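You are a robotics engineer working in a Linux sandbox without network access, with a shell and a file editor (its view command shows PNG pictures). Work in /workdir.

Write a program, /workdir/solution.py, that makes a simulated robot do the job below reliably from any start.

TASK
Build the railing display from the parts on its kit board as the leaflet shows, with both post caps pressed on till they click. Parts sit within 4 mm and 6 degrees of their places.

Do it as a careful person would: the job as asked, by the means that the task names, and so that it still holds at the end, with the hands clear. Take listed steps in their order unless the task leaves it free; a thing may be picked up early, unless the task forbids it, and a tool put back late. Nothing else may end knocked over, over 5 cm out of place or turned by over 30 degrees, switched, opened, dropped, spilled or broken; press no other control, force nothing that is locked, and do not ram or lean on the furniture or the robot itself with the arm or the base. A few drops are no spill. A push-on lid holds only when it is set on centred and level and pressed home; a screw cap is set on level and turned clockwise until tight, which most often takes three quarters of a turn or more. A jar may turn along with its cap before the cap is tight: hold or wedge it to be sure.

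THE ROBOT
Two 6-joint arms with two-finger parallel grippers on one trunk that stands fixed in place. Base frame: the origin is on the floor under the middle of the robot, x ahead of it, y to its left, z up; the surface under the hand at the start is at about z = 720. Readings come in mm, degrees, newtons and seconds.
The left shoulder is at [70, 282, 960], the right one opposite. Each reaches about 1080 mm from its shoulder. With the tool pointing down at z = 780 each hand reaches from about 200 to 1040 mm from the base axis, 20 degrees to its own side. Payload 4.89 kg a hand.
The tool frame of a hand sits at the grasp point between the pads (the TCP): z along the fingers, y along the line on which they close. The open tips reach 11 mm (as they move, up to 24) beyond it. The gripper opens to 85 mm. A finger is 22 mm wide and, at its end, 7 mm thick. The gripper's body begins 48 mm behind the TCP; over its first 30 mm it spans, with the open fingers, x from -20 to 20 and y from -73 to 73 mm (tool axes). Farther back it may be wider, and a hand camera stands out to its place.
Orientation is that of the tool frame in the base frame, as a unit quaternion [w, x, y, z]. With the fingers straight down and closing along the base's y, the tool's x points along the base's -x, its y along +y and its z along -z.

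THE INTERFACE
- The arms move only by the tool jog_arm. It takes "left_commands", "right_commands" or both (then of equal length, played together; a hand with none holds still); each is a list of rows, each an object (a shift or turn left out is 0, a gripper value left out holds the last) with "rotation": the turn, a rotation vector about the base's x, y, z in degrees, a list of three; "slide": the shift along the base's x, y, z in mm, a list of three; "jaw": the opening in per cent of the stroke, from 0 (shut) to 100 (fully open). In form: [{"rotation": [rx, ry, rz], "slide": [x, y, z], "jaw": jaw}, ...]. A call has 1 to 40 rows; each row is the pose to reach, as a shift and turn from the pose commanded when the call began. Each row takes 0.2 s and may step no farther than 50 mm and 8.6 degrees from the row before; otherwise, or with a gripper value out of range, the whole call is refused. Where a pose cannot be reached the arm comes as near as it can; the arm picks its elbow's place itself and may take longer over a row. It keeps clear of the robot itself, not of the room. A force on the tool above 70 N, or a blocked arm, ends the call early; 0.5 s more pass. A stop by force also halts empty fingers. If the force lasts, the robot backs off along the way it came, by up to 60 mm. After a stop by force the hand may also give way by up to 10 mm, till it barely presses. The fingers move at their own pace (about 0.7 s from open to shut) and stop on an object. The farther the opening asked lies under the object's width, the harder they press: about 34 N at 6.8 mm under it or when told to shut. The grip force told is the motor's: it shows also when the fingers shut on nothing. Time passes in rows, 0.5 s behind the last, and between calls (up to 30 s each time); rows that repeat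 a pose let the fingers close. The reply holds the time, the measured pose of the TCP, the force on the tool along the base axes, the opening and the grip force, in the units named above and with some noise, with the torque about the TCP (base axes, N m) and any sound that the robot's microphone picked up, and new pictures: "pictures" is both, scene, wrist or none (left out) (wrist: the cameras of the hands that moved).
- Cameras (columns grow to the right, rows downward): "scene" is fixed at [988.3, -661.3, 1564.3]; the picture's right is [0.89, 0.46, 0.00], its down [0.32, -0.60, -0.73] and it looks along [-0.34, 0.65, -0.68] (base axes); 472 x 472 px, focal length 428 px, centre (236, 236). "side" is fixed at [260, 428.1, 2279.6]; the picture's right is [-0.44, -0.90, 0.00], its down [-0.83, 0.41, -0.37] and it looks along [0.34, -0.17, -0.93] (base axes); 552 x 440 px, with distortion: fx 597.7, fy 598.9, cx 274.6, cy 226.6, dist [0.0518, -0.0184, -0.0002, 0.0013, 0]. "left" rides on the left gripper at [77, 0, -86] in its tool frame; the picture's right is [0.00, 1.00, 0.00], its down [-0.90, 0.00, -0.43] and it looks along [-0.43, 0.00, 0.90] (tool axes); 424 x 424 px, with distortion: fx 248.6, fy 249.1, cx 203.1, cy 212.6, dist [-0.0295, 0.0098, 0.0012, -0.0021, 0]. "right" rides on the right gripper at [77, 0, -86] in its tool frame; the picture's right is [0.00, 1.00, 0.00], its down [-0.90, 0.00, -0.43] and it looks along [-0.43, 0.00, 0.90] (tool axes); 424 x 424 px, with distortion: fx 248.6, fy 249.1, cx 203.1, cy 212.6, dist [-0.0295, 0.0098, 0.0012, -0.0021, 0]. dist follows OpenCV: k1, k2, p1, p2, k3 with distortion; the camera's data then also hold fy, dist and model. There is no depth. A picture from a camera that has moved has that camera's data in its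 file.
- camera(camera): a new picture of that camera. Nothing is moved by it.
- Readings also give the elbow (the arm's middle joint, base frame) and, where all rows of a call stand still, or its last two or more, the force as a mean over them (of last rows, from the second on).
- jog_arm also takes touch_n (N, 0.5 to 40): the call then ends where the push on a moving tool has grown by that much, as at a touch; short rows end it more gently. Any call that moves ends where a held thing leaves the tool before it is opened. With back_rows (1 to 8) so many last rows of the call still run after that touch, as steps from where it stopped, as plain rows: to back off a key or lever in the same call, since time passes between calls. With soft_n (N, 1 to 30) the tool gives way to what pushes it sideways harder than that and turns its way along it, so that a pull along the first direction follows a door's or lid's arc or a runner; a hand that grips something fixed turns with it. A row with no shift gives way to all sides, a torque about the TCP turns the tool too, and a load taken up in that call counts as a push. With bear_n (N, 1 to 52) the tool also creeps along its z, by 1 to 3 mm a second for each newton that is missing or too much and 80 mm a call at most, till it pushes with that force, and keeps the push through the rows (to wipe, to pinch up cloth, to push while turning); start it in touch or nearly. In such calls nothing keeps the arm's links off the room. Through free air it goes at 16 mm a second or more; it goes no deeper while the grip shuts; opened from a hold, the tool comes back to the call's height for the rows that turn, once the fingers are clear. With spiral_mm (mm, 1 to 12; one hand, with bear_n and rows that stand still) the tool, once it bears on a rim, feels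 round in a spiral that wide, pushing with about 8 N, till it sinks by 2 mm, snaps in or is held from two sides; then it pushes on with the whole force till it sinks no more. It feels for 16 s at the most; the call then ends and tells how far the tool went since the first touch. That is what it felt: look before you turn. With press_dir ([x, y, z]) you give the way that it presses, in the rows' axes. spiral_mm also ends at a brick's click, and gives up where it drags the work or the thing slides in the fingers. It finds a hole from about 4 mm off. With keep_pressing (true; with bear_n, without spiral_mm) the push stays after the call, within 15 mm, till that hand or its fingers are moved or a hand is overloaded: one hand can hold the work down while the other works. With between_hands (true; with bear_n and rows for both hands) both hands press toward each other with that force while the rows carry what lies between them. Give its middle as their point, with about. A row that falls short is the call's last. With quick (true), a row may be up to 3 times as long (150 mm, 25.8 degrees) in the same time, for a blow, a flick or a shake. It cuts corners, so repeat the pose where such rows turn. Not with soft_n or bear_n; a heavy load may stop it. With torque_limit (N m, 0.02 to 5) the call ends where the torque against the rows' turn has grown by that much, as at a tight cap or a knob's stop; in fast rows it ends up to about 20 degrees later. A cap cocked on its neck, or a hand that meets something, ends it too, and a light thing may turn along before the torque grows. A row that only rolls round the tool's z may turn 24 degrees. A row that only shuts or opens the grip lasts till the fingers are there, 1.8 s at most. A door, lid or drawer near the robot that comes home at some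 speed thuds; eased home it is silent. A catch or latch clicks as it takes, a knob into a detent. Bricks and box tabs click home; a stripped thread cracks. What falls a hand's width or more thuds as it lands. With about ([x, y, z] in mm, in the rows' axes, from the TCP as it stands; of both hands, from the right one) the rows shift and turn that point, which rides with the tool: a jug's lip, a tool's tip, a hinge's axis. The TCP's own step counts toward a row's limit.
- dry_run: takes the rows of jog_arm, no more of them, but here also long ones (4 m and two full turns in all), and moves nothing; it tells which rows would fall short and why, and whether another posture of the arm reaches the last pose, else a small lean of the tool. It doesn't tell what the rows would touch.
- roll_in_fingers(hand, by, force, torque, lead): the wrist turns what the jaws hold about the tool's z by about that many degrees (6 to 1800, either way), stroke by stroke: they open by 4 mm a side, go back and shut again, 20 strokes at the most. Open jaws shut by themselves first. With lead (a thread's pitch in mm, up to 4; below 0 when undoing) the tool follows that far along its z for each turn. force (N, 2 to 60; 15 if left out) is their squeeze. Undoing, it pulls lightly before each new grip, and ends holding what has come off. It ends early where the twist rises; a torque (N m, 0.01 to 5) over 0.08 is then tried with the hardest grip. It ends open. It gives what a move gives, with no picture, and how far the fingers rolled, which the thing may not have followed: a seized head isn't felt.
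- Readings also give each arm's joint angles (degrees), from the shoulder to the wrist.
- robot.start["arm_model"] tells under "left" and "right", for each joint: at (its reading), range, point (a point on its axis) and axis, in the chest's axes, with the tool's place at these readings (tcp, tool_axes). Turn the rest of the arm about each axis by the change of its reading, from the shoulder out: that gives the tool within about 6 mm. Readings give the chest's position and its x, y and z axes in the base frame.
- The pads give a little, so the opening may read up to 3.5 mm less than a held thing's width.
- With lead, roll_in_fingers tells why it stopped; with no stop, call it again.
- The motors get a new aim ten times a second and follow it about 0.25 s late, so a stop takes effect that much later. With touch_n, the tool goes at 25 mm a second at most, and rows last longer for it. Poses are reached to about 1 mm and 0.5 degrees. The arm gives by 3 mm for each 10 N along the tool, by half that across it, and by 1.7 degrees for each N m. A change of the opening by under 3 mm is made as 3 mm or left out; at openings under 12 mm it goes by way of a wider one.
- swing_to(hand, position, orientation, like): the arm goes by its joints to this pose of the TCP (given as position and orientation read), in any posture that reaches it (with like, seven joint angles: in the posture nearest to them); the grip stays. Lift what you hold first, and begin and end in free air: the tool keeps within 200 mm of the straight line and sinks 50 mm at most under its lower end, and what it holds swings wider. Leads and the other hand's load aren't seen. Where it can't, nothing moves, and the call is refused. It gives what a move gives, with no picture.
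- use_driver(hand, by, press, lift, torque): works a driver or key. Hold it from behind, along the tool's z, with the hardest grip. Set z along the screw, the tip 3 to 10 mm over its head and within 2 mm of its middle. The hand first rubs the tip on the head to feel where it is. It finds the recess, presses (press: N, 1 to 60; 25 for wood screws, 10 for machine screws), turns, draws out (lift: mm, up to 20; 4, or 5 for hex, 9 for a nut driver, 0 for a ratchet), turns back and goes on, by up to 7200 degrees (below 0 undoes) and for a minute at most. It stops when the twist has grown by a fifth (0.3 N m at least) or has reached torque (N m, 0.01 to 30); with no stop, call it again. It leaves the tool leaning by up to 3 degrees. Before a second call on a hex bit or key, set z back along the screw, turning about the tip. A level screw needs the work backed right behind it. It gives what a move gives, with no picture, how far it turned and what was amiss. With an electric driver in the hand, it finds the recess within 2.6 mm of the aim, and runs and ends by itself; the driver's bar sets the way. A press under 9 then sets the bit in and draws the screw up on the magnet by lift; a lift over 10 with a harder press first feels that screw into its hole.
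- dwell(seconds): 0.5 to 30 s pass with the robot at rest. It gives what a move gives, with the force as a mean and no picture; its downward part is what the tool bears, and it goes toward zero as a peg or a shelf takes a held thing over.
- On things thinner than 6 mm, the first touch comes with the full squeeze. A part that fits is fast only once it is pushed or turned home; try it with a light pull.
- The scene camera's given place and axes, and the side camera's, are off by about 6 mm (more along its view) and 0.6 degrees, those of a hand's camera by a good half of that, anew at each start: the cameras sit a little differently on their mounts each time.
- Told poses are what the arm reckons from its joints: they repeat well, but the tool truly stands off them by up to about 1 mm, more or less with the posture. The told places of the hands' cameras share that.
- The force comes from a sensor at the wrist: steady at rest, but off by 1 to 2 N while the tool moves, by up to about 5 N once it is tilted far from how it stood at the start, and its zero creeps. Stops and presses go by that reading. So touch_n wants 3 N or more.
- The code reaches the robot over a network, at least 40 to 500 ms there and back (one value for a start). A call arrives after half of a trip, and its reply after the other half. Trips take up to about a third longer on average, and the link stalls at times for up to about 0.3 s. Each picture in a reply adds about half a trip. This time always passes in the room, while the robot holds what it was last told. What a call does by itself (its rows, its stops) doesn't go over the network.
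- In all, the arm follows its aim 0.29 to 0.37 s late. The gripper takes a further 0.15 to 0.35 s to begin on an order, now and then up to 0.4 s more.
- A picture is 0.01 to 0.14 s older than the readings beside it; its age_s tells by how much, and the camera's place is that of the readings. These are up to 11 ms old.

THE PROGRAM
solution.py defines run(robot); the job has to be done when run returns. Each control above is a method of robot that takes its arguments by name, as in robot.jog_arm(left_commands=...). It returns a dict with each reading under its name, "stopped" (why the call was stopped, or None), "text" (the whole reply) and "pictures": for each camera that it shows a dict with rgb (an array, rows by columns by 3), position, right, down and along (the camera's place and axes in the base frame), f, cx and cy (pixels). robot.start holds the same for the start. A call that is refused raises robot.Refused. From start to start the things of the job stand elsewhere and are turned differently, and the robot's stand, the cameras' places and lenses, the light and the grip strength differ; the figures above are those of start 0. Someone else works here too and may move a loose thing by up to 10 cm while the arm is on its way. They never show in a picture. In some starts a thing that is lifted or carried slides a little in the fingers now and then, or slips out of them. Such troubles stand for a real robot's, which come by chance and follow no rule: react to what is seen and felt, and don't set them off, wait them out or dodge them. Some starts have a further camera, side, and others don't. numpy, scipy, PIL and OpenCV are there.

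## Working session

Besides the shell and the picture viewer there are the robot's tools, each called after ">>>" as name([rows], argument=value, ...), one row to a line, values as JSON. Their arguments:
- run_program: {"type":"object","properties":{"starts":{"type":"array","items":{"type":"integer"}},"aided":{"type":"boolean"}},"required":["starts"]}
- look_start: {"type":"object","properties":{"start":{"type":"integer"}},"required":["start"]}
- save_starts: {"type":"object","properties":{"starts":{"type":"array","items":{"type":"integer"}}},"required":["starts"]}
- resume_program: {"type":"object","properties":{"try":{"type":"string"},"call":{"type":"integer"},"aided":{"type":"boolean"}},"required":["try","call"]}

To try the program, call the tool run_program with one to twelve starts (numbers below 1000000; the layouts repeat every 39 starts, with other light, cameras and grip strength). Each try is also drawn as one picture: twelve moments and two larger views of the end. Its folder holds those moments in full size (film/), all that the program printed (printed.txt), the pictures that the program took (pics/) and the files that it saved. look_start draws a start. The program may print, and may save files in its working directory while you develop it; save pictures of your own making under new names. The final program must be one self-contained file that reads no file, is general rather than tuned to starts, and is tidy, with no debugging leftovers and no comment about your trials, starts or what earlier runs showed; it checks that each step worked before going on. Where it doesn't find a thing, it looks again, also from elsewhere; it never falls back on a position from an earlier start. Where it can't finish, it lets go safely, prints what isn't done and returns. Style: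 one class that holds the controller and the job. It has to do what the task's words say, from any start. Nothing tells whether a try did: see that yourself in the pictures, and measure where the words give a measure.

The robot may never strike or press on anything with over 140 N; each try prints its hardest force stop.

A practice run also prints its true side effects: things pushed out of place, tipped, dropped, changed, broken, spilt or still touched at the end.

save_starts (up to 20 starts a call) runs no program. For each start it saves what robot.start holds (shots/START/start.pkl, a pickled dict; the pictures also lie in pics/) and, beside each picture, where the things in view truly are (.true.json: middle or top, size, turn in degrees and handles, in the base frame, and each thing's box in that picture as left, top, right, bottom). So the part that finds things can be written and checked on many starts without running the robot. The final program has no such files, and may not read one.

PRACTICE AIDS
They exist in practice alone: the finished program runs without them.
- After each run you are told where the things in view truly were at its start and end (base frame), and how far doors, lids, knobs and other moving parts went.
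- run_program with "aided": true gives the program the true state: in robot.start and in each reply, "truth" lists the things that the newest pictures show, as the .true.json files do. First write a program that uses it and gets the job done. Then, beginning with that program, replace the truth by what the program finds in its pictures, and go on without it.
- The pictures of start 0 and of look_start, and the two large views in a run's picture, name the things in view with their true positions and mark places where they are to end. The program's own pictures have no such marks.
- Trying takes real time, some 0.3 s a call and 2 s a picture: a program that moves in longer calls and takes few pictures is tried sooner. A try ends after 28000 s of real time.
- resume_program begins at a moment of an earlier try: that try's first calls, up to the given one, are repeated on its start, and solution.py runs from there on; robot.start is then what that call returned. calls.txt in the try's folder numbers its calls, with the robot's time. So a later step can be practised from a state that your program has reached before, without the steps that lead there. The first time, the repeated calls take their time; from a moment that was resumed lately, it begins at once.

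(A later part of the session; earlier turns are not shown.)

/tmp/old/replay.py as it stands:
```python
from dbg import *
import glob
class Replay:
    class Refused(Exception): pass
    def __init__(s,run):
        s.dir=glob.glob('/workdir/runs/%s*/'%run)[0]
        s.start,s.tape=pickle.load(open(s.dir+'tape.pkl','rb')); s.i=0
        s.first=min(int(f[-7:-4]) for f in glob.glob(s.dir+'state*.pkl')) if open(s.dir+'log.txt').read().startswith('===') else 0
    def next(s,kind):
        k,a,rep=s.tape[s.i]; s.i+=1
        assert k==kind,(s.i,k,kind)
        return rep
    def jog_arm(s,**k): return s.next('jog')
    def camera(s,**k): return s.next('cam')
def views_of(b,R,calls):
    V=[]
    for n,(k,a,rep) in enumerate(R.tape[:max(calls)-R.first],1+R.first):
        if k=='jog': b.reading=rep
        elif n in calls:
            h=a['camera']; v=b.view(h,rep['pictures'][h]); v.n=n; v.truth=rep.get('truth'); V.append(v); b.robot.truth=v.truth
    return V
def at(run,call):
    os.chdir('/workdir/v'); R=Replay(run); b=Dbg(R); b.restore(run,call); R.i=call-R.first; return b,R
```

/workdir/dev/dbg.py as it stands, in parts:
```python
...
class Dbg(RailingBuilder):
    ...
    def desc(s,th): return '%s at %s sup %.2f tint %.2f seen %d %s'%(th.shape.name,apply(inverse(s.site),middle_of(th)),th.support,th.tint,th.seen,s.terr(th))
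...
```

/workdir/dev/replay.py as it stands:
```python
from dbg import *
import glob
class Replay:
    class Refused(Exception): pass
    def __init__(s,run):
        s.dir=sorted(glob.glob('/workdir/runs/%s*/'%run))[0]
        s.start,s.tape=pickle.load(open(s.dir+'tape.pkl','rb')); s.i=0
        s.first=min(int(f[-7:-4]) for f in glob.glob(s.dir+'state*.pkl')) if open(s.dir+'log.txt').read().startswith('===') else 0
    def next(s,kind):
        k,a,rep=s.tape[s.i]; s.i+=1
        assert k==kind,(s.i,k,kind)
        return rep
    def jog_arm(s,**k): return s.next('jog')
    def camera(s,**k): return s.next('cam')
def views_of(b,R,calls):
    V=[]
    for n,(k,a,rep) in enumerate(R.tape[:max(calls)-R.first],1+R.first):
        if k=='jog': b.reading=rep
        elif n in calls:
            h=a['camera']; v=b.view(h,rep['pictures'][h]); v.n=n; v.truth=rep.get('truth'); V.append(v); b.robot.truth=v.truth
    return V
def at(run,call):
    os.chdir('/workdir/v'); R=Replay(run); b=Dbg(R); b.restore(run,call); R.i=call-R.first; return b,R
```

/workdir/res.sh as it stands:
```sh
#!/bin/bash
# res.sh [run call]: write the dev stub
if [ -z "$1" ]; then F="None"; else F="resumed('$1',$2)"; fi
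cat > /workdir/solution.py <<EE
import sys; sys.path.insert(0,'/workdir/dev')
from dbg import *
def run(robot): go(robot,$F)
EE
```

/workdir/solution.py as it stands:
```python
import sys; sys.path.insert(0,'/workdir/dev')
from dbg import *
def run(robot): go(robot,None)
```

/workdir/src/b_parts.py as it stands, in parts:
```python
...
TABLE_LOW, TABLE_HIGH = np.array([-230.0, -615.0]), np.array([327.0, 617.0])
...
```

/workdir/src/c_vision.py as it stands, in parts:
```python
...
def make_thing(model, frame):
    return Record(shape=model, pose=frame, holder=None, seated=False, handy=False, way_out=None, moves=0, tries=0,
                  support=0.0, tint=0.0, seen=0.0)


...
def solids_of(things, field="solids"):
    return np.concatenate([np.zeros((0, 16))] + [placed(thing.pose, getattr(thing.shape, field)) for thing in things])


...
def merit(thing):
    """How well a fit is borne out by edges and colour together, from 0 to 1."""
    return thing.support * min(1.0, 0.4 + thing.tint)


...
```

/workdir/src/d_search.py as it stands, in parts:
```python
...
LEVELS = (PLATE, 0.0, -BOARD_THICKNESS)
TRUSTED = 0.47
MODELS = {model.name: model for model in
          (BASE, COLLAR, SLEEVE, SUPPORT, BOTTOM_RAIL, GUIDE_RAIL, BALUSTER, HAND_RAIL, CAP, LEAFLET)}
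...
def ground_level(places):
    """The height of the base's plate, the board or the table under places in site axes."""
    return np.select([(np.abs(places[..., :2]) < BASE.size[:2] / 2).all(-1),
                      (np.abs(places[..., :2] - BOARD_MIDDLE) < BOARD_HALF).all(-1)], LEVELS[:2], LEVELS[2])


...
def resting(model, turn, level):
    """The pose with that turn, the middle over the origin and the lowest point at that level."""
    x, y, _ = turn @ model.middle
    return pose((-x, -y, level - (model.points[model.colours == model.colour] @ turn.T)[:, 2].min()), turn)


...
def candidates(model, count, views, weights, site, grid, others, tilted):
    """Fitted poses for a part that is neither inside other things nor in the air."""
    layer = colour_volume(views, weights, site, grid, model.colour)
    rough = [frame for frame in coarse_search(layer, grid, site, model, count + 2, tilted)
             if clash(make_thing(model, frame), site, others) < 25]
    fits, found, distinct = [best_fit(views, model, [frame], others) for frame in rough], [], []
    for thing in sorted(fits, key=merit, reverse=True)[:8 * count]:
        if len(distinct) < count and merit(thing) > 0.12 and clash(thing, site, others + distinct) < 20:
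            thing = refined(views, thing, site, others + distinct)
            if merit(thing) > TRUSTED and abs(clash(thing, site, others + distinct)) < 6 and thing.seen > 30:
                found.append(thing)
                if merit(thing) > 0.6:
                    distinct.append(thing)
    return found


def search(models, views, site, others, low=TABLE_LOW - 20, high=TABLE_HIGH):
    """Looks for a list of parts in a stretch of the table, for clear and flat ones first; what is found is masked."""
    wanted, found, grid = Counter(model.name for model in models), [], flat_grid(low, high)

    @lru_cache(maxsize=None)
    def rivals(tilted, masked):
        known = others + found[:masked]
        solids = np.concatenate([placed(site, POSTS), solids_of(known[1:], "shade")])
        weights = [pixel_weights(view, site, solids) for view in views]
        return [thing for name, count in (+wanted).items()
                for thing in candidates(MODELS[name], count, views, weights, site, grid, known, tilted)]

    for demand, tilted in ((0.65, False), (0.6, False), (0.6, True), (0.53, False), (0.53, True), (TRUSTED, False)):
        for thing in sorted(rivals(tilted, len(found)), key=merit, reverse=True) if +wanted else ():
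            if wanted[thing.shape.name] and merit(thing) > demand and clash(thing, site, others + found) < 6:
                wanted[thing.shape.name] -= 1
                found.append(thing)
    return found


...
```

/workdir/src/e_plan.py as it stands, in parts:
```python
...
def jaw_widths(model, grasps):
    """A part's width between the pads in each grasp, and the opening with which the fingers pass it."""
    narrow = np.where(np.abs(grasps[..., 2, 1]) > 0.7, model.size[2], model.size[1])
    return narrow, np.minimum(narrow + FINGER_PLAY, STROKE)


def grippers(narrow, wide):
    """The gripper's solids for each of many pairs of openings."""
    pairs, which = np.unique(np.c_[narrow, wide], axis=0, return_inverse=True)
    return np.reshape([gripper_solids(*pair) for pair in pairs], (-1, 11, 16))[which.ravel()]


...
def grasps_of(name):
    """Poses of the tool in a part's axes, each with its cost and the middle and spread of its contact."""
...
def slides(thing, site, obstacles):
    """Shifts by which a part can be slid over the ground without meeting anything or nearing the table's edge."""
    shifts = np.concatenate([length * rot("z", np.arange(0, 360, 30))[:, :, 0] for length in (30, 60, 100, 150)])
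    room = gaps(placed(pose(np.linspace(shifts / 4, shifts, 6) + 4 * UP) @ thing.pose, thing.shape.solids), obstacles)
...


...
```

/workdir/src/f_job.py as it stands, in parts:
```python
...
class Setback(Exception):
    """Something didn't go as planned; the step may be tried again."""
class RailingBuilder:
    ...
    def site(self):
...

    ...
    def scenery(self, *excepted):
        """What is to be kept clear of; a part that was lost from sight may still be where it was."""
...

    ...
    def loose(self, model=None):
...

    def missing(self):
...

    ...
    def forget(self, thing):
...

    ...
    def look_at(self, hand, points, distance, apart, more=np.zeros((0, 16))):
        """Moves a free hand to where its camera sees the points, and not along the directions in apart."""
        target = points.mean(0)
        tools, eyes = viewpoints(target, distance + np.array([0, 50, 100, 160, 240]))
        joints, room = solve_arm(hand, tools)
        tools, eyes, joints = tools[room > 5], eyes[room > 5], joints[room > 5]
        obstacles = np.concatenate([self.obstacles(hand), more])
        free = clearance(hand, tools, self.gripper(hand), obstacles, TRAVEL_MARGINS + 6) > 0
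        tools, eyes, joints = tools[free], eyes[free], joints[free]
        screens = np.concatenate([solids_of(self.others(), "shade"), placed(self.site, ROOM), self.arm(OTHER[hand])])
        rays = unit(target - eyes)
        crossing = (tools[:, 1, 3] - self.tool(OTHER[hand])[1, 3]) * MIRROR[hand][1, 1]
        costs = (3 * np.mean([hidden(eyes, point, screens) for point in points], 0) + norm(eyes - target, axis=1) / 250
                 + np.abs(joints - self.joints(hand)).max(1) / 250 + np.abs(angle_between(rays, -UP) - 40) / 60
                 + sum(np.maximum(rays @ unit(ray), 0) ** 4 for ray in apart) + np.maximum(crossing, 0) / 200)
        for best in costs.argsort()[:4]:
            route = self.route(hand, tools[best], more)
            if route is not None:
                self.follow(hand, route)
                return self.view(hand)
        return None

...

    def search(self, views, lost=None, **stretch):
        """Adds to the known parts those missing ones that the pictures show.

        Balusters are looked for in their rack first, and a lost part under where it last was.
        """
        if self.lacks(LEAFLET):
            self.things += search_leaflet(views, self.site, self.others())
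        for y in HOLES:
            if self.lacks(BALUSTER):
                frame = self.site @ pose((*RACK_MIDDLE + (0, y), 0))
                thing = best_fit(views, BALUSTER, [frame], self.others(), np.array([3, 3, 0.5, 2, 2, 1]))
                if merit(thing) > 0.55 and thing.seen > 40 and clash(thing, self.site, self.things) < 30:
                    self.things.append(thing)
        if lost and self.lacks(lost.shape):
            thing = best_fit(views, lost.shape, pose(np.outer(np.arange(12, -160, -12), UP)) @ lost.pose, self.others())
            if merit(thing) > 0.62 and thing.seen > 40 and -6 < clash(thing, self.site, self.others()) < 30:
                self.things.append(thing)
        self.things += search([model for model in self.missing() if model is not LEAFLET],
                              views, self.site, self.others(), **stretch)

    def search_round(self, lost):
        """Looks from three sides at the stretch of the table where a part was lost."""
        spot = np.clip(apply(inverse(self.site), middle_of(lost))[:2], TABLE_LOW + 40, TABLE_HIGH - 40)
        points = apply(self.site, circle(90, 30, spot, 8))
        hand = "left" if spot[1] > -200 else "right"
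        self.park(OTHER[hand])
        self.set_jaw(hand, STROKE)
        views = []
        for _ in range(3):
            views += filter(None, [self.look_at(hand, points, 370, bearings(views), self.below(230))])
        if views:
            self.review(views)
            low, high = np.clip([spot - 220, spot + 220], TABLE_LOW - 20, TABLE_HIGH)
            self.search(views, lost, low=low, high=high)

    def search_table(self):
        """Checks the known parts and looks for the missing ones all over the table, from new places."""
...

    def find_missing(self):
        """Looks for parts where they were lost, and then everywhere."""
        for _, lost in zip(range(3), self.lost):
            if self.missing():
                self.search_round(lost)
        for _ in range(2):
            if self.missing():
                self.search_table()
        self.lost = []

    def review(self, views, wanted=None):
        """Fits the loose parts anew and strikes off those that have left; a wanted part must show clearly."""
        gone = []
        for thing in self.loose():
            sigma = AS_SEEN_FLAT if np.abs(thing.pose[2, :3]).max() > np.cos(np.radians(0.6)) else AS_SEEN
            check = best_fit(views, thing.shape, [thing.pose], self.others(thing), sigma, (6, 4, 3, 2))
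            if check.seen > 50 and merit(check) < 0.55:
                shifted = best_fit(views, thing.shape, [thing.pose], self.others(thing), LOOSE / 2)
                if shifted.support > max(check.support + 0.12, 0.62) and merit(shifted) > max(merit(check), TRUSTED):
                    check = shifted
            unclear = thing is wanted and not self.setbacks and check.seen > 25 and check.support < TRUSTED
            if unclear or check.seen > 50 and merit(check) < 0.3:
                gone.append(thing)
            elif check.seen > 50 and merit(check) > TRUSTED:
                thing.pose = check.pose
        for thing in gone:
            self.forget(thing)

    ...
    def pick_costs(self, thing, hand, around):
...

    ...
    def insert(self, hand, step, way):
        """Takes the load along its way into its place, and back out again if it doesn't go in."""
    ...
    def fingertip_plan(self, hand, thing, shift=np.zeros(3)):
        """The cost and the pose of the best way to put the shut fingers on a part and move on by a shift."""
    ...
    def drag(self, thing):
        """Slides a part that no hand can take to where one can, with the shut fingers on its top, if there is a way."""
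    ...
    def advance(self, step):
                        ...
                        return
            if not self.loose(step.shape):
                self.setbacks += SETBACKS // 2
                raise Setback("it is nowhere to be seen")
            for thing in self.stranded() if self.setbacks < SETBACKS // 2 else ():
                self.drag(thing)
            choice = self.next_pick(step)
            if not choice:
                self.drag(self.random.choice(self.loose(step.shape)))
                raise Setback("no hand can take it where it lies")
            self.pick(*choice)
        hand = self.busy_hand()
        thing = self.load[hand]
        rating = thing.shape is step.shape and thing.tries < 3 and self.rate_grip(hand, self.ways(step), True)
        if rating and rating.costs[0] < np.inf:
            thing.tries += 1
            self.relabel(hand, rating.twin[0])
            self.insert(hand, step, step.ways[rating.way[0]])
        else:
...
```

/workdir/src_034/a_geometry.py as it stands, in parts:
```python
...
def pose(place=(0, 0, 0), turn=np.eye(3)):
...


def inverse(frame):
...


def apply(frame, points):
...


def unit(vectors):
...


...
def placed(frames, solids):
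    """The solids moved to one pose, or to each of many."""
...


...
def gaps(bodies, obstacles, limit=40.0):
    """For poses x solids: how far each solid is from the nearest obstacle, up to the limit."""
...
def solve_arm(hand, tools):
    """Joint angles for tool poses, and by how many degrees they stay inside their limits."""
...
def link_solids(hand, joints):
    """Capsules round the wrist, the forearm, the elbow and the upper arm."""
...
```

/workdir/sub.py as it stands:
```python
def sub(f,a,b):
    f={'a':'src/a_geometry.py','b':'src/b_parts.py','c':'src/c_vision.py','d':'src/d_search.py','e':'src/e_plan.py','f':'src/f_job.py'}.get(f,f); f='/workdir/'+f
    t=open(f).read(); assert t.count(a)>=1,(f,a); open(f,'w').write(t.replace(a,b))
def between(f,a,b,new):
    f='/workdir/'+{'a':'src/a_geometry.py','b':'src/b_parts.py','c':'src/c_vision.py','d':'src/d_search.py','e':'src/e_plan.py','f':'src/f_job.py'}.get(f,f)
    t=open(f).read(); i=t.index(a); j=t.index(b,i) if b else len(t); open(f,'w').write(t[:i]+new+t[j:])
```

View /workdir/runs/035_start142/o363_search.jpg

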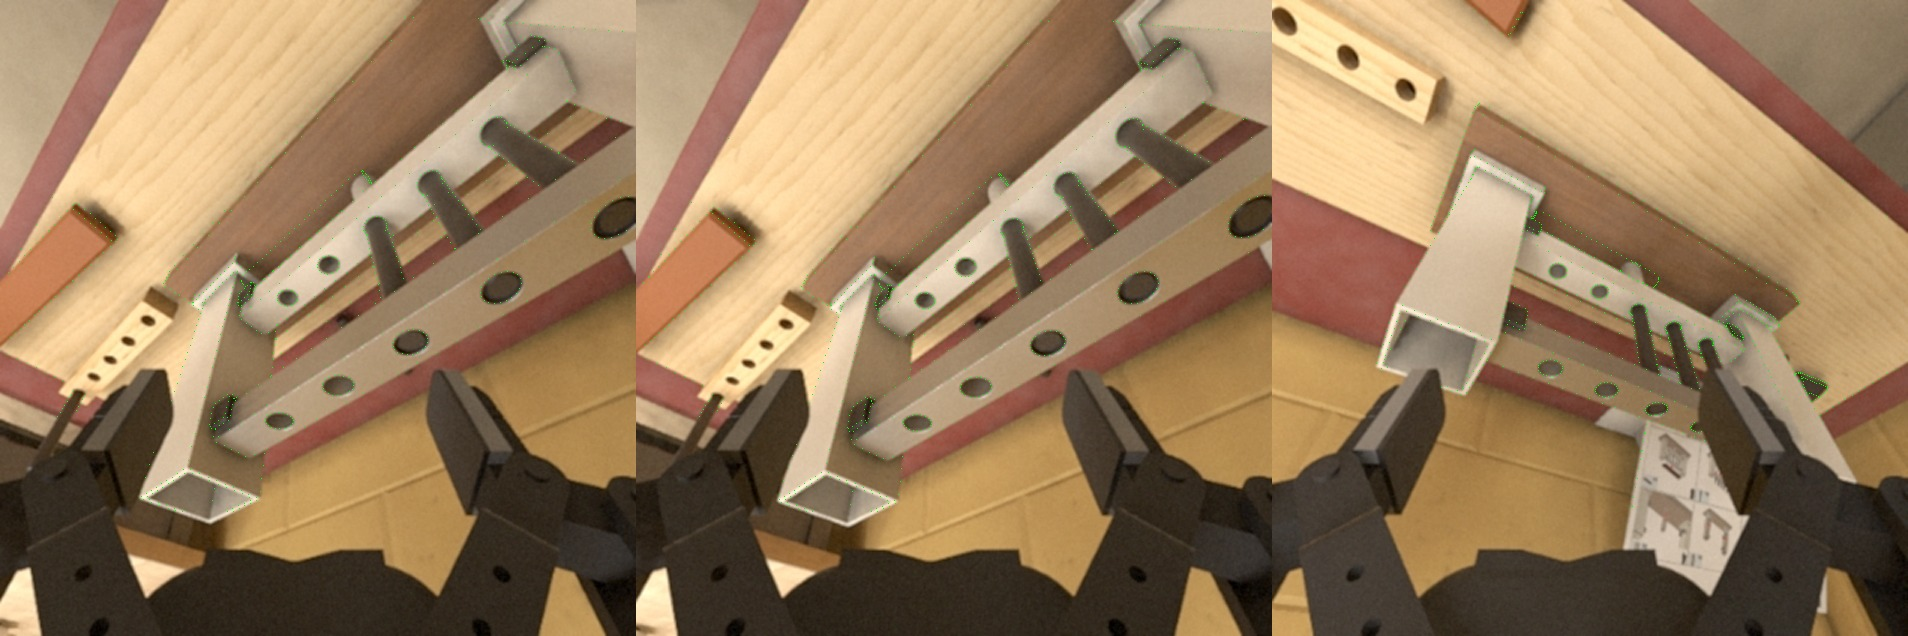

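```bash
cd /workdir && grep -E "^  found" runs/0{2[1-9],3?}_*/log.txt | awk '{for(i=1;i<=NF;i++){if($i=="sup")s=$(i+1); if($i=="tint")t=$(i+1)}; m=s*((0.4+t)<1?(0.4+t):1); if(m<0.6) print m, $0}' | sed 's#runs/##; s#/log.txt:##' | cut -c1-150; sed -n 420,445p runs/035_start142/log.txt | cut -c1-200
```

```text
0.59 024_start16  found cap at [-50.3 514.   13.4] sup 0.59 tint 0.85 seen 367 vs truth [-0.7  0.5 -0.5] yaw 30.7/-150 tilt 15.4/16
0.59 024_start27  found hand rail at [-149.5 -472.5   13. ] sup 0.59 tint 0.76 seen 146 vs truth [-0.3  0.4 -0. ] yaw 96.5/-84 tilt 0.1/0
0.58 030_start101  found cap at [ 21.4 539.9   5.9] sup 0.58 tint 0.85 seen 367 
0.52 031_start112  found cap at [ 41.2 546.4   5.9] sup 0.52 tint 0.82 seen 355 
0.55 031_start112  found cap at [-74.4 513.1  13.2] sup 0.55 tint 0.73 seen 251 
0.58 031_start116  found cap at [-46.4 511.3  13.4] sup 0.58 tint 0.84 seen 366 
0.56 034_start127  found cap at [ 10.2 552.9   6. ] sup 0.56 tint 0.76 seen 330 
0.59 034_start128  found cap at [ 55.2 290.7  17. ] sup 0.59 tint 0.78 seen 325 
0.54 034_start129  found cap at [-70.7 517.4  11.7] sup 0.54 tint 0.78 seen 347 
0.53 034_start129  found cap at [-70.2 517.9  11.4] sup 0.53 tint 0.73 seen 237 
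0.56 034_start133  found cap at [-50.4 514.2  13.5] sup 0.56 tint 0.81 seen 375 
0.59 035_start136  found cap at [ 68.3 300.   16.9] sup 0.59 tint 0.89 seen 315 
0.56 035_start142  found baluster at [-20.2 -59.7  64.8] sup 0.56 tint 0.73 seen 152 
   #381 t780 r n1  jaw28 p[ 827.7 -126.  1004.1] f[ 0.6 -0.6 -0.2] w27.2  
   #382 t783 r n10  p[821.1 -65.4 871.5] f[ 2.8 -0.6 -1.2] w27.2  
 review []  []
   #384 t784 r n1  p[818.4 -51.  867.1] f[ 2.9 -1.  -1.5] w27.2  
   #385 t787 r n12 touch6 p[810.8   0.1 848.2] f[ 3.3 -1.2 -1.8] w27.2  
   #386 t788 r n1  jaw0 p[810.7   0.1 848.1] f[ 3.  -1.2 -1.7] w15.6  
   #387 t792 r n17  p[ 810.    -0.1 1012.9] f[ 3.1 -0.3 -2.6] w15.6  
 measure #388 baluster at [  -7.9 -229.6  235.4] sup 0.75 tint 0.90 seen 51  drift [ 0.1  0.1 -0.1]
 grip change [ 0.4  0.8  0.  -0.  -0.1  0.1]
SETDOWN
   #389 t805 r n16  p[852.5 -87.6 804. ] f[-1.3  0.6 -0.5] w15.6  
 measure #390 baluster at [  39.8 -363.8   54.1] sup 0.75 tint 0.76 seen 54  drift [-0.  0. -0.]
 grip change [-0.2 -0.7 -0.7  0.  -0.3 -0. ]
   #391 t806 r n1  p[852.4 -87.5 802.4] f[-0.8  0.3  0.3] w15.6  
   #392 t807 r n1  p[853.2 -88.  803. ] f[-0.8  0.5 -0.2] w15.6  
   #393 t808 r n1  p[853.1 -87.8 802.7] f[-0.9  0.5  0. ] w15.6  
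   #394 t814 r n26 touch4 p[852.4 -87.3 757.7] f[-0.7  0.4  1. ] w15.6 stopped in row 26 (right hand): TOUCH 
   #395 t816 r n1  jaw28 p[852.3 -87.4 757.7] f[-0.7  0.5  0.2] w28.1  
   #396 t818 r n6  p[852.1 -88.3 827.8] f[-0.9  0.2 -0.4] w28.1  
 review [('bal', array([ 3.5,  0.6, -0. , -0. , -0. ,  0.1]))]  []
=== STEP baluster [  0. -47.  78.] call 397 real 712 cpu 144
DRAG baluster at [-20.2 -59.7  64.8] sup 0.56 tint 0.73 seen 152 
PICK right baluster at [  43.5 -363.4    7.7] sup 0.75 tint 0.76 seen 54  grasp [  0.  20. 141.] z [-0.  0. -1.] x [ 0. -1. -0.]
   #398 t837 r n1  jaw28 p[852.2 -88.2 827.6] f[-0.9  0.  -0.6] w28.1  
   #399 t846 r n40  p[856.7 -62.6 828.8] f[-1.1 -0.3  0.1] w28.1  
 review []  []
```

```bash
cd /workdir && cat > /tmp/p.py <<'E'
import sys; sys.path.insert(0,'/workdir')
from sub import *
sub('d','TRUSTED = 0.47\n','TRUSTED, CLEAR = 0.47, 0.6      # merits from which a fit is believed, and is beyond doubt\n')
sub('d','def search(models, views, site, others, low=TABLE_LOW - 20, high=TABLE_HIGH):','def search(models, views, site, others, low=TABLE_LOW - 20, high=TABLE_HIGH, least=TRUSTED):')
sub('d','''(0.65, False), (0.6, False), (0.6, True), (0.53, False), (0.53, True), (TRUSTED, False)):
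        for thing in sorted(rivals(tilted, len(found)), key=merit, reverse=True) if +wanted else ():''',
'''(0.65, False), (CLEAR, False), (CLEAR, True), (0.53, False), (0.53, True), (TRUSTED, False)):
        if demand < least or not +wanted:
            break
        for thing in sorted(rivals(tilted, len(found)), key=merit, reverse=True):''')
sub('d','if merit(thing) > 0.6:','if merit(thing) > CLEAR:')
sub('f','**stretch','**limits')
sub('f','def search_round(self, lost):','def search_round(self, lost, least):')
sub('f','self.search(views, lost, low=low, high=high)','self.search(views, lost, low=low, high=high, least=least)')
between('f','    def find_missing(self):','    def review(self','''    def find_missing(self):
        """Looks for parts where they were lost and then everywhere, twice; at first only clear finds count."""
        for least in (CLEAR, TRUSTED):
            for _, lost in zip(range(3), self.lost):
                if self.missing():
                    self.search_round(lost, least)
            if self.missing():
                self.search_table()
        self.lost = []

''')
sub('f','''                self.drag(self.random.choice(self.loose(step.shape)))
                raise Setback("no hand can take it where it lies")
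''','''                thing = self.random.choice(self.loose(step.shape))
                self.drag(thing)
                self.forget(thing)
                raise Setback("no hand can take it where it seems to lie")
''')
sub('f','''        rays = unit(target - eyes)
''','''        rays = unit(target - eyes)
        likeness = np.maximum(unit(np.reshape(apart, (-1, 3))) @ rays.T, 0)
''')
sub('f','''                 + sum(np.maximum(rays @ unit(ray), 0) ** 4 for ray in apart) + np.maximum(crossing, 0) / 200)''',
'''                 + np.sum(likeness ** 4 + (likeness > 0.95), 0) + np.maximum(crossing, 0) / 200)''')
E
python /tmp/p.py && ./res.sh 035_start142 356
```

```text
(no output)
```

>>> resume_program(try="035_start142", call=356)

```text
start 142: the program ran to its end; ended at 1343 s after 195 calls; force stops 0; side effects: none; picture: runs/036_start142/film.png
truly, at the start (base frame, mm): white trim collar middle [758.0, 533.0, 740.0], turned -94.0 degrees; bracketed post sleeve middle [903.0, -178.0, 841.0], turned -169.0 degrees; white trim collar middle [811.0, 729.0, 740.0], turned -34.0 degrees; bracketed post sleeve middle [878.0, -336.0, 829.0], turned -83.0 degrees; white rail support middle [912.0, 686.0, 753.0], turned 53.0 degrees; white bottom rail middle [663.0, 553.0, 746.0], turned -90.0 degrees; silver guide rail middle [663.0, 233.0, 742.0], turned -90.0 degrees; black baluster middle [758.0, -43.0, 804.0], turned -90.0 degrees; black baluster middle [758.0, -90.0, 804.0], turned -90.0 degrees; black baluster middle [758.0, -137.0, 804.0], turned -90.0 degrees; black baluster middle [758.0, -184.0, 804.0], turned -90.0 degrees; black baluster middle [758.0, -231.0, 804.0], turned -90.0 degrees; cedar hand rail middle [639.0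, -118.0, 744.0], turned -98.0 degrees; black post cap middle [861.0, 516.0, 748.0], turned -72.0 degrees; black post cap middle [868.0, 618.0, 748.0], turned -85.0 degrees; vice screw bar middle [458.0, -530.0, 926.0], turned to -0.0 degrees (shut 0.0, open 200.0)
truly, at the end (base frame, mm): white trim collar middle [813.0, 403.0, 768.0], turned -90.0 degrees; bracketed post sleeve middle [814.0, 393.0, 869.0], turned -90.0 degrees; white trim collar middle [812.0, 63.0, 768.0], turned -89.0 degrees; bracketed post sleeve middle [813.0, 72.0, 869.0], turned 91.0 degrees; white rail support middle [814.0, 233.0, 781.0], turned 39.0 degrees; white bottom rail middle [813.0, 232.0, 819.0], turned -90.0 degrees; silver guide rail middle [813.0, 232.0, 945.0], turned -90.0 degrees; black baluster middle [814.0, 326.0, 882.0], turned -105.0 degrees; black baluster middle [813.0, 279.0, 882.0], turned -68.0 degrees; black baluster middle [813.0, 232.0, 882.0], turned -75.0 degrees; black baluster middle [1006.0, 103.0, 728.0], turned 92.0 degrees; black baluster middle [813.0, 184.0, 882.0], turned 169.0 degrees; cedar hand rail middle [639.0, -118.0, 744.0], turned -98.0 degrees; black post cap middle [861.0, 516.0, 748.0], turned -72.0 degrees; black post cap middle [868.0, 618.0, 748.0], turned -85.0 degrees; vice jaw middle [532.0, -530.0, 950.0], slid to -0.0 (shut 0.0, open 80.0)
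truly, parts that move: vice screw bar turns from 0 (shut) to 200 (open) degrees: -0 at the start, -0 to -0 on the way, -0 at the end; vice jaw slides from 0 (shut) to 80 (open) mm: -0 at the start, -0 to -0 on the way, -0 at the end
baluster: the baluster slipped out of the fingers; trying again
baluster: no hand can take it where it seems to lie; trying again
baluster: no hand can take it where it seems to lie; trying again
baluster: no hand can take it where it seems to lie; trying again
baluster: no hand can take it where it seems to lie; trying again
baluster: no hand can take it where it seems to lie; trying again
baluster: no hand can take it where it seems to lie; trying again
baluster: no hand can take it where it seems to lie; trying again
baluster: no hand can take it where it seems to lie; trying again
Not done: 1 x baluster not put in; 1 x hand rail not put in; 2 x cap not put in
```

```bash
cd /workdir && grep -n -E "^===|PRINT|found|missing|PICK|DRAG|slipped" runs/036_start142/log.txt | head -40 | cut -c1-180; ls runs/036_start142/*search*
```

```text
1:=== STEP baluster [  0. -47.  78.] call 356 real 0 cpu 0
7:  missing ['baluster'] cpu 7
24:  found baluster at [ 193.2 -129.9   -3.4] sup 0.80 tint 0.86 seen 237 
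25:  missing [] cpu 11
26:DRAG baluster at [ 193.2 -129.9   -3.4] sup 0.80 tint 0.86 seen 237 
27:PICK left baluster at [ -55.1 -464.4   73.3] sup 0.84 tint 0.73 seen 226  grasp [ -8.    8.  155.3] z [ 0.5 -0.5 -0.7] x [-0.5  0.5 -0.7]
39:PRINT baluster: the baluster slipped out of the fingers; trying again
40:=== STEP baluster [  0. -47.  78.] call 400 real 63 cpu 26
47:  found baluster at [ -15.3 -232.7   69.8] sup 0.87 tint 0.96 seen 179 
48:  missing [] cpu 31
49:DRAG baluster at [ 193.7 -129.7   -3.4] sup 0.80 tint 0.86 seen 237 
50:PICK right baluster at [ -15.3 -232.7   69.8] sup 0.87 tint 0.96 seen 179  grasp [  0.  20. 116.] z [-0.2  0.9 -0.4] x [-0.   0.4  0.9]
72:=== STEP baluster [  0. -47.  78.] call 426 real 146 cpu 74
73:DRAG baluster at [ 193.7 -129.7   -3.4] sup 0.80 tint 0.86 seen 237 
74:PICK right baluster at [  40.8 -364.4    7.7] sup 0.68 tint 0.86 seen 53  grasp [  0.  20. 141.] z [-0.  0. -1.] x [-0.  1.  0.]
102:=== STEP baluster [  0. -94.  78.] call 453 real 193 cpu 90
103:DRAG baluster at [ 193.7 -129.7   -3.4] sup 0.80 tint 0.86 seen 237 
104:DRAG baluster at [ 193.7 -129.7   -3.4] sup 0.80 tint 0.86 seen 237 
105:PRINT baluster: no hand can take it where it seems to lie; trying again
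106:=== STEP baluster [  0. -94.  78.] call 453 real 218 cpu 116
113:  found baluster at [ 193.8 -129.4   -3.6] sup 0.66 tint 0.89 seen 174 
114:  missing [] cpu 116
115:DRAG baluster at [ 193.8 -129.4   -3.6] sup 0.66 tint 0.89 seen 174 
116:DRAG baluster at [ 193.8 -129.4   -3.6] sup 0.66 tint 0.89 seen 174 
117:PRINT baluster: no hand can take it where it seems to lie; trying again
118:=== STEP baluster [  0. -94.  78.] call 461 real 264 cpu 143
124:  found baluster at [ 193.5 -129.2   -3.3] sup 0.72 tint 0.90 seen 168 
125:  missing [] cpu 143
126:DRAG baluster at [ 193.5 -129.2   -3.3] sup 0.72 tint 0.90 seen 168 
127:DRAG baluster at [ 193.5 -129.2   -3.3] sup 0.72 tint 0.90 seen 168 
128:PRINT baluster: no hand can take it where it seems to lie; trying again
129:=== STEP baluster [  0. -94.  78.] call 468 real 306 cpu 172
146:  found baluster at [ 197.9 -129.5   -3.3] sup 0.83 tint 0.85 seen 174 
147:  missing [] cpu 176
148:DRAG baluster at [ 197.9 -129.5   -3.3] sup 0.83 tint 0.85 seen 174 
149:DRAG baluster at [ 197.9 -129.5   -3.3] sup 0.83 tint 0.85 seen 174 
150:PRINT baluster: no hand can take it where it seems to lie; trying again
151:=== STEP baluster [  0. -94.  78.] call 495 real 368 cpu 204
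158:  found baluster at [ 193.9 -129.3   -4.1] sup 0.69 tint 0.90 seen 174 
159:  missing [] cpu 204
runs/036_start142/o363_search.jpg
runs/036_start142/o390_search.jpg
runs/036_start142/o408_search.jpg
runs/036_start142/o461_search.jpg
runs/036_start142/o468_search.jpg
runs/036_start142/o495_search.jpg
runs/036_start142/o503_search.jpg
runs/036_start142/o510_search.jpg
runs/036_start142/o537_search.jpg
runs/036_start142/o545_search.jpg
```

```bash
cd /workdir/dev && cat > t11.py <<'E'
from replay import *
b,R=at('036_start142',453); b.save=lambda:None
th=b.loose(BALUSTER)[0]; print(b.desc(th),th.pose[:3,2],b.site[:3,3])
g=grasps_of('baluster'); around=b.scenery(th)
tw=BALUSTER.symmetry[BALUSTER.symmetry[:,2,2]>0]; F=(tw[:,None]@g.frames).reshape(-1,4,4); T=th.pose@F
for h in HANDS:
    room=solve_arm(h,T)[1]; ok=room>-4; print(h,'reach',ok.sum(),'of',len(T))
    n,w=jaw_widths(BALUSTER,F[ok]); bod=np.concatenate([placed(T[ok],grippers(n,w)),link_solids(h,solve_arm(h,T[ok])[0])],1)
    G=gaps(bod,around)-CLOSE_MARGINS; c=G.min(1)
    for i in np.argsort(-c)[:8]: print('  %.1f'%c[i],'solid',G[i].argmin(),'room %.0f'%room[ok][i],'z',T[ok][i,:3,2].round(2),'x',T[ok][i,:3,0].round(2),'at',apply(inverse(b.site),T[ok][i,:3,3]))
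print(len(slides(th,b.site,around)))
for s in slides(th,b.site,around):
    m=make_thing(th.shape,pose(s)@th.pose); print(s,[b.pick_costs(m,h,around).costs.min().round(1) for h in HANDS],[b.fingertip_plan(h,th,s)[0].round(0) for h in HANDS])
E
python t11.py
```

```text
Traceback (most recent call last):
  File "/workdir/dev/t11.py", line 3, in <module>
    th=b.loose(BALUSTER)[0]; print(b.desc(th),th.pose[:3,2],b.site[:3,3])
       ~~~~~~~~~~~~~~~~~^^^
IndexError: list index out of range
```

```bash
cd /workdir/dev && sed -i 's/^th=b.loose(BALUSTER)\[0\];/th=b.lost.pop(); b.things.append(th);/' t11.py && python t11.py
```

```text
baluster at [ 193.7 -129.7   -3.4] sup 0.80 tint 0.86 seen 237  [ 1.  0. -0.] [813.1 233.5 731. ]
left reach 3564 of 23904
  -28.9 solid 10 room 10 z [ 0.7 -0.1 -0.7] x [0.7 0.2 0.7] at [ 139.3 -128.    11.4]
  -28.9 solid 10 room 10 z [ 0.7 -0.1 -0.7] x [0.7 0.2 0.7] at [ 139.3 -128.    11.4]
  -31.6 solid 10 room 10 z [ 0.7 -0.1 -0.7] x [0.7 0.2 0.7] at [ 139.3 -129.1    7.5]
  -31.6 solid 10 room 10 z [ 0.7 -0.1 -0.7] x [0.7 0.2 0.7] at [ 139.3 -129.1    7.5]
  -32.9 solid 8 room 29 z [ 0.7 -0.1 -0.7] x [-0.7 -0.2 -0.7] at [ 139.3 -128.    11.4]
  -32.9 solid 8 room 29 z [ 0.7 -0.1 -0.7] x [-0.7 -0.2 -0.7] at [ 139.3 -128.    11.4]
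  -34.4 solid 10 room 10 z [ 0.7 -0.1 -0.7] x [0.7 0.2 0.7] at [ 139.3 -130.1    3.6]
  -34.4 solid 10 room 10 z [ 0.7 -0.1 -0.7] x [0.7 0.2 0.7] at [ 139.3 -130.1    3.6]
right reach 1030 of 23904
  -14.2 solid 0 room 4 z [ 0.2  0.5 -0.8] x [ 1.  -0.1  0.2] at [ 119.  -142.6   13.4]
  -14.2 solid 0 room 4 z [ 0.2  0.5 -0.8] x [ 1.  -0.1  0.2] at [ 119.  -142.6   13.4]
  -14.2 solid 0 room 2 z [ 0.2  0.5 -0.8] x [ 1.  -0.1  0.2] at [ 122.  -142.4   13.4]
  -14.2 solid 0 room 2 z [ 0.2  0.5 -0.8] x [ 1.  -0.1  0.2] at [ 122.  -142.4   13.4]
  -14.2 solid 0 room -1 z [ 0.2  0.5 -0.8] x [ 1.  -0.1  0.2] at [ 125.  -142.3   13.4]
  -14.2 solid 0 room -1 z [ 0.2  0.5 -0.8] x [ 1.  -0.1  0.2] at [ 125.  -142.3   13.4]
  -15.7 solid 0 room 10 z [ 0.5  0.5 -0.8] x [ 0.9 -0.2  0.4] at [ 143.1 -140.7   12. ]
  -15.7 solid 0 room 10 z [ 0.5  0.5 -0.8] x [ 0.9 -0.2  0.4] at [ 143.1 -140.7   12. ]
20
[30.  0.  0.] [np.float64(inf), np.float64(inf)] [np.float64(inf), np.float64(inf)]
[26. 15.  0.] [np.float64(inf), np.float64(inf)] [np.float64(inf), np.float64(inf)]
[15. 26.  0.] [np.float64(inf), np.float64(inf)] [np.float64(inf), np.float64(inf)]
[ 0. 30.  0.] [np.float64(inf), np.float64(inf)] [np.float64(inf), np.float64(inf)]
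[ -0. -30.   0.] [np.float64(inf), np.float64(inf)] [np.float64(inf), np.float64(inf)]
[ 15. -26.   0.] [np.float64(inf), np.float64(inf)] [np.float64(inf), np.float64(inf)]
[ 26. -15.   0.] [np.float64(inf), np.float64(inf)] [np.float64(inf), np.float64(inf)]
[60.  0.  0.] [np.float64(inf), np.float64(inf)] [np.float64(inf), np.float64(inf)]
[52. 30.  0.] [np.float64(inf), np.float64(inf)] [np.float64(inf), np.float64(inf)]
[30. 52.  0.] [np.float64(inf), np.float64(inf)] [np.float64(inf), np.float64(inf)]
[ 0. 60.  0.] [np.float64(inf), np.float64(inf)] [np.float64(inf), np.float64(inf)]
[ -0. -60.   0.] [np.float64(inf), np.float64(inf)] [np.float64(inf), np.float64(inf)]
[ 30. -52.   0.] [np.float64(inf), np.float64(inf)] [np.float64(inf), np.float64(inf)]
[ 52. -30.   0.] [np.float64(inf), np.float64(inf)] [np.float64(inf), np.float64(inf)]
[50.  86.6  0. ] [np.float64(inf), np.float64(inf)] [np.float64(inf), np.float64(inf)]
[  0. 100.   0.] [np.float64(inf), np.float64(inf)] [np.float64(inf), np.float64(inf)]
[  -0. -100.    0.] [np.float64(inf), np.float64(inf)] [np.float64(inf), np.float64(inf)]
[ 50.  -86.6   0. ] [np.float64(inf), np.float64(inf)] [np.float64(inf), np.float64(inf)]
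[  0. 150.   0.] [np.float64(inf), np.float64(inf)] [np.float64(inf), np.float64(inf)]
[  -0. -150.    0.] [np.float64(inf), np.float64(inf)] [np.float64(inf), np.float64(inf)]
```

```bash
cd /workdir/dev && cat > t12.py <<'E'
from replay import *
b,R=at('036_start142',453); b.save=lambda:None
th=b.lost.pop(); around=b.scenery()
ys=range(-500,201,50)
print('   ',' '.join('%5d'%y for y in ys))
for x in (90,130,160,200,240,280):
    row=[]
    for y in ys:
        s=''
        for yaw in (0,45,90,135):
            lv=ground_level(np.array([[x,y]],float))[0]
            if x-73*abs(np.sin(np.radians(yaw)))<110 and x>110: s+=' '; continue
            t=make_thing(BALUSTER,b.site@pose((x,y,lv))@resting(BALUSTER,rot('z',yaw)@rot('x',90),0))
            if gaps(solids_of([t]),around).min()<-1: s+=' '; continue
            c=[b.pick_costs(t,h,around).costs.min()<np.inf for h in HANDS]
            s+='B' if all(c) else 'L' if c[0] else 'R' if c[1] else '.'
        row.append(s+'|')
    print('%3d'%x,' '.join(row),flush=True)
E
timeout 570 python t12.py
```

```text
     -500  -450  -400  -350  -300  -250  -200  -150  -100   -50     0    50   100   150   200
 90     | RRRR| RRRR| RRRR| RRRR| R RR| .   | .   | .   | .   | .   | .   | .   | .   |     |
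130 R   | R   | .   | .   | .   | .   | .   | .   | .   | .   | .   | .   | .   | .   | .   |
160 .   | .   | .   | .   | .   | .   | .   | .   | .   | .   | .   | .   |     |     |     |
200 ..R.| ..R.| ....| ....| ....| ....| ....| ....| ....| ....| ....| ....| ....| . ..| .   |
240 ....| ....| ....| ....| ....| ....| ....| ....| ....| ....| ....| ....| ....| ....| ....|
280 .. .| .. .| .. .| .. .| .. .| .. .| .. .| .. .| .. .| .. .| .. .| .. .| .. .| .. .| .. .|
```

```bash
cd /workdir/dev && cat slips2.py | head -30; python slips2.py 02 03 2>&1 | cut -c1-170 | sort -k2,2 | head -90
```

```text
import sys,glob,re
for f in sorted(sum((glob.glob('/workdir/runs/%s*/log.txt'%a) for a in sys.argv[1:]),[])):
    L=open(f).read().split('\n'); pick=None
    for i,l in enumerate(L):
        if l.startswith('PICK'): pick=i
        if 'slipped out' in l and l.startswith('PRINT'):
            J=[x for x in L[pick:i] if re.match(r'\s+#',x)]; k=[n for n,x in enumerate(J) if 'jaw0' in x][0]
            name=L[pick].split()[2]; S=lambda x:re.sub(r' +',' ',x)
            fo=next((x for x in L[i:] if x.startswith('  found '+name)),None)
            import numpy as np
            P=lambda x:np.array(re.search(r'p\[(.*?)\]',x)[1].split(),float)
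            print(f.split('/')[3][4:],name,S(re.search(r'at (\[.*?\])',L[pick])[1]),'tz',S(re.search(r' z (\[.*?\])',L[pick])[1]),'moved',(P(J[-1])-P(J[k])).astype(int),'->',fo and S(re.search(r'at (\[.*?\])',fo)[1]+' '+fo[fo.find('tilt'):]))
start101 baluster [ -54.5 -465.7 72.5] tz [ 0.4 -0.4 -0.9] moved [ 50 190 241] -> [ 27.1 -260.9 24.4] 
start122 baluster [ -54. -418.3 72.8] tz [ 0.4 -0.4 -0.9] moved [ 0  1 44] -> [ -55.5 -417.2 72.7] 
start125 baluster [ -56.5 -417.1 73.2] tz [ 0.5 -0.5 -0.7] moved [ 24  53 124] -> [ 44.5 -363.5 7.7] 
start127 baluster [ -54.1 -370.5 73.1] tz [ 0.5 -0.5 -0.7] moved [ 21 144 323] -> [ -92.5 -228.9 26.7] 
start134 baluster [ -54.8 -276.2 72.6] tz [ 0.2 -0.1 -1. ] moved [ 11 283 287] -> [-81.5 -46.4 72.9] 
start140 baluster [ -55.1 -276.1 72.9] tz [ 0.2 -0.1 -1. ] moved [ 12 314 288] -> [-79.9 -1.4 72.9] 
start142 baluster [ -54.4 -417.5 73. ] tz [ 0.4 -0.4 -0.9] moved [ 52 336 277] -> [-20.2 -59.7 64.8] 
start142 baluster [ -55. -463.6 73.3] tz [ 0.4 -0.4 -0.9] moved [ 36 221 298] -> [ -8.5 -230.1 70.4] 
start142 baluster [ -55.1 -464.4 73.3] tz [ 0.5 -0.5 -0.7] moved [ 34 224 305] -> [ -15.3 -232.7 69.8] 
start23 baluster [ -55. -276. 72.9] tz [ 0.2 -0.1 -1. ] moved [ 0  0 41] -> [ -54.6 -275.9 73. ] tilt 0.1/0
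start27 baluster [ -54.3 -323.2 72.8] tz [ 0.4 -0.4 -0.9] moved [ 0  0 43] -> [ -54.6 -323.2 72.7] tilt 0.1/0
start28 baluster [ -53.8 -370.7 73. ] tz [ 0.5 -0.5 -0.7] moved [ 0 -1 44] -> [ -54.7 -370.7 73. ] tilt 0.1/0
start28 baluster [ -54.1 -464.9 72.6] tz [ 0.5 -0.5 -0.7] moved [ 0  0 35] -> [ -55.5 -464.3 73. ] tilt 0.2/0
start37 baluster [ -55.1 -275.9 72.6] tz [ 0.2 -0.1 -1. ] moved [ 0  0 45] -> [ -54.6 -275.6 72.9] tilt 0.3/0
start38 baluster [ -54.8 -369.5 73.2] tz [ 0.4 -0.4 -0.9] moved [-63  55 295] -> [-111.4 -319.6 72.9] tilt 0.1/0
start119 bottom [-188.1 381.8 15. ] tz [-0. -0. -1.] moved [39  0 36] -> [-172.9 382.9 15.1] 
start120 bottom [-150.2 320. 14.7] tz [ 0. 0. -1.] moved [  5 -73  79] -> [-118.9 271.7 14.5] 
start120 bottom [-150.3 319.6 14.8] tz [-0. 0. -1.] moved [29  0 43] -> [-126.9 319.8 14.6] 
start131 bottom [-150.4 320.5 15.2] tz [-0. 0. -1.] moved [  -7 -101   91] -> [-136.9 247.3 14.8] 
start140 bottom [-149.7 319.6 14.7] tz [-0. -0. -1.] moved [29  0 44] -> [-130. 319. 14.7] 
start120 cap [ 53.6 290.5 16.8] tz [-0. 0. -1.] moved [-88  -5 322] -> [-26.2 284.4 16.8] 
start120 cap [127.5 110.9 12.1] tz [ 0.2 -0. -1. ] moved [ 0  0 44] -> [127.4 112.9 11.5] 
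start20 cap [ 54.8 290.2 17.1] tz [ 0.3 -0. -1. ] moved [ 0  0 42] -> [ 50.1 296.8 15.9] tilt 0.7/0
start22 cap [ 54.5 384.7 17.2] tz [ 0.3 0. -1. ] moved [  27 -221  225] -> [101.5 246.4 17. ] tilt 0.0/0
start23 cap [ 72.8 447.3 16.9] tz [ 0. -0. -1.] moved [ 0  0 44] -> [ 74.8 446.9 16.4] tilt 1.3/0
start32 cap [ 52.5 385.2 17.1] tz [-0. -0. -1.] moved [ 0  0 44] -> [ 42.4 387.4 17.3] tilt 0.1/0
start37 cap [ 31.7 298.1 16.9] tz [-0. -0. -1.] moved [  0   0 257] -> [ 36.5 299.8 16.8] tilt 0.0/0
start37 cap [ 73.2 401.1 16.7] tz [ 0.3 -0.1 -1. ] moved [ 0 -1 40] -> [ 72.8 400.5 16.3] tilt 1.3/0
start49 cap [ 9.7 553.6 6.1] tz [-0.1 0.5 -0.9] moved [  7 -95 124] -> [-15.2 599.1 6. ] tilt 179.9/180
start110 collar [-18.6 569.9 -1.9] tz [ 0.3 0.4 -0.9] moved [  0 -49  45] -> [-23.6 517.6 6.1] 
start138 collar [-55.2 415.1 8.3] tz [-0. 0.5 -0.9] moved [ 0  0 44] -> [-53.6 405.8 7.8] 
start38 collar [-51.1 371.9 8.6] tz [ 0. 0.5 -0.9] moved [ 0  0 44] -> [-50.4 362. 8.9] tilt 0.1/0
start38 collar [-56.7 373.5 7.5] tz [ 0. 0.5 -0.9] moved [  2   0 177] -> [-51.1 371.9 8.6] tilt 0.1/0
start38 collar [-57.2 372.2 9.1] tz [ 0. 0.5 -0.9] moved [ 0  0 44] -> [-56.7 373.5 7.5] tilt 0.1/0
start138 guide [-172. -101.1 11. ] tz [-0. -0. -1.] moved [50  0 44] -> [-139.1 -100.7 10.4] 
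start139 guide [-149.4 0.5 11.2] tz [-0. -0. -1.] moved [ 36   0 136] -> [-110.2 -1.6 10.5] 
start28 guide [-150. -0.2 11.4] tz [-0. 0.3 -1. ] moved [ 29   0 125] -> [-119.9 -2.5 10.8] tilt 0.5/0
start11 hand [-145.1 -320.2 12.2] tz [-0. -0.3 -1. ] moved [  1  22 132] -> [-125.7 -309.3 13.3] tilt 10.7/0
start115 hand [-196.1 -324.8 6.8] tz [ 0.3 0. -1. ] moved [129 191 317] -> None
start139 hand [-177.2 -412.3 12. ] tz [-0. -0.3 -1. ] moved [50  0 44] -> [-146.4 -411.9 13. ] 
start27 hand [-155.9 -473. 11.1] tz [ 0. -0.5 -0.9] moved [ 0  0 44] -> [-149.5 -472.5 13. ] tilt 0.1/0
start10 sleeve [-115.1 196. 109.7] tz [-0. 0. -1.] moved [ 0  0 44] -> [-112.8 198.6 109.5] tilt 179.9/180
start120 sleeve [ 38. -324.2 110. ] tz [ 0.4 -0.6 -0.7] moved [-7  6 99] -> [ 38.7 -323.7 110.3] 
start146 sleeve [ 5. -355.1 110. ] tz [ 0.5 -0. -0.9] moved [63 77 81] -> [ 10.2 -346.2 109.8] 
start18 sleeve [ 31.4 -431.2 110.6] tz [ 0.1 -0.9 -0.5] moved [ 0  0 44] -> [ 35.3 -432.2 110. ] tilt 0.1/0
start20 sleeve [-189.2 -204.2 109.8] tz [ 0.2 0.5 -0.9] moved [ 0 -1 45] -> None
start23 sleeve [ -17.1 -557.1 99.1] tz [ 0.6 -0.4 -0.7] moved [ 0  0 45] -> [ -12.7 -562.9 98.8] tilt 0.2/0
start37 sleeve [ -51.2 -567.4 97.4] tz [ 0. 0.3 -1. ] moved [  0  -1 183] -> [ -16.6 -518.5 93.6] tilt 43.9/44
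start38 sleeve [ 222.1 -429.8 17.4] tz [ 0.3 0. -1. ] moved [-42   6 113] -> [ 180. -417.2 24.2] tilt 93.6/93
start38 sleeve [ 47.8 -336. 110.1] tz [ 0.3 -0.6 -0.7] moved [-11  13 126] -> [ 44.7 -332.5 109.9] tilt 0.1/0
start9 sleeve [ 86.9 -547. 99.2] tz [ 0.5 0.1 -0.9] moved [-64 292 181] -> None
start9 sleeve [ 87.9 -344.3 110.1] tz [ 0.6 -0.4 -0.7] moved [-193  597   26] -> [-92.9 308.6 27.7] tilt 90.0/90
start140 support [ 69.1 384.3 23.2] tz [ 0.1 0.3 -1. ] moved [-191  -45   71] -> [-47.8 357.7 22.4] 
start9 support [-26.4 530.1 11.2] tz [-0.1 0.2 -1. ] moved [  1  -6 197] -> [165. 179.5 -3.2] tilt 85.4/90
```

```bash
cd /workdir && ./res.sh && cp -r src src_036
```

```text
(no output)
```

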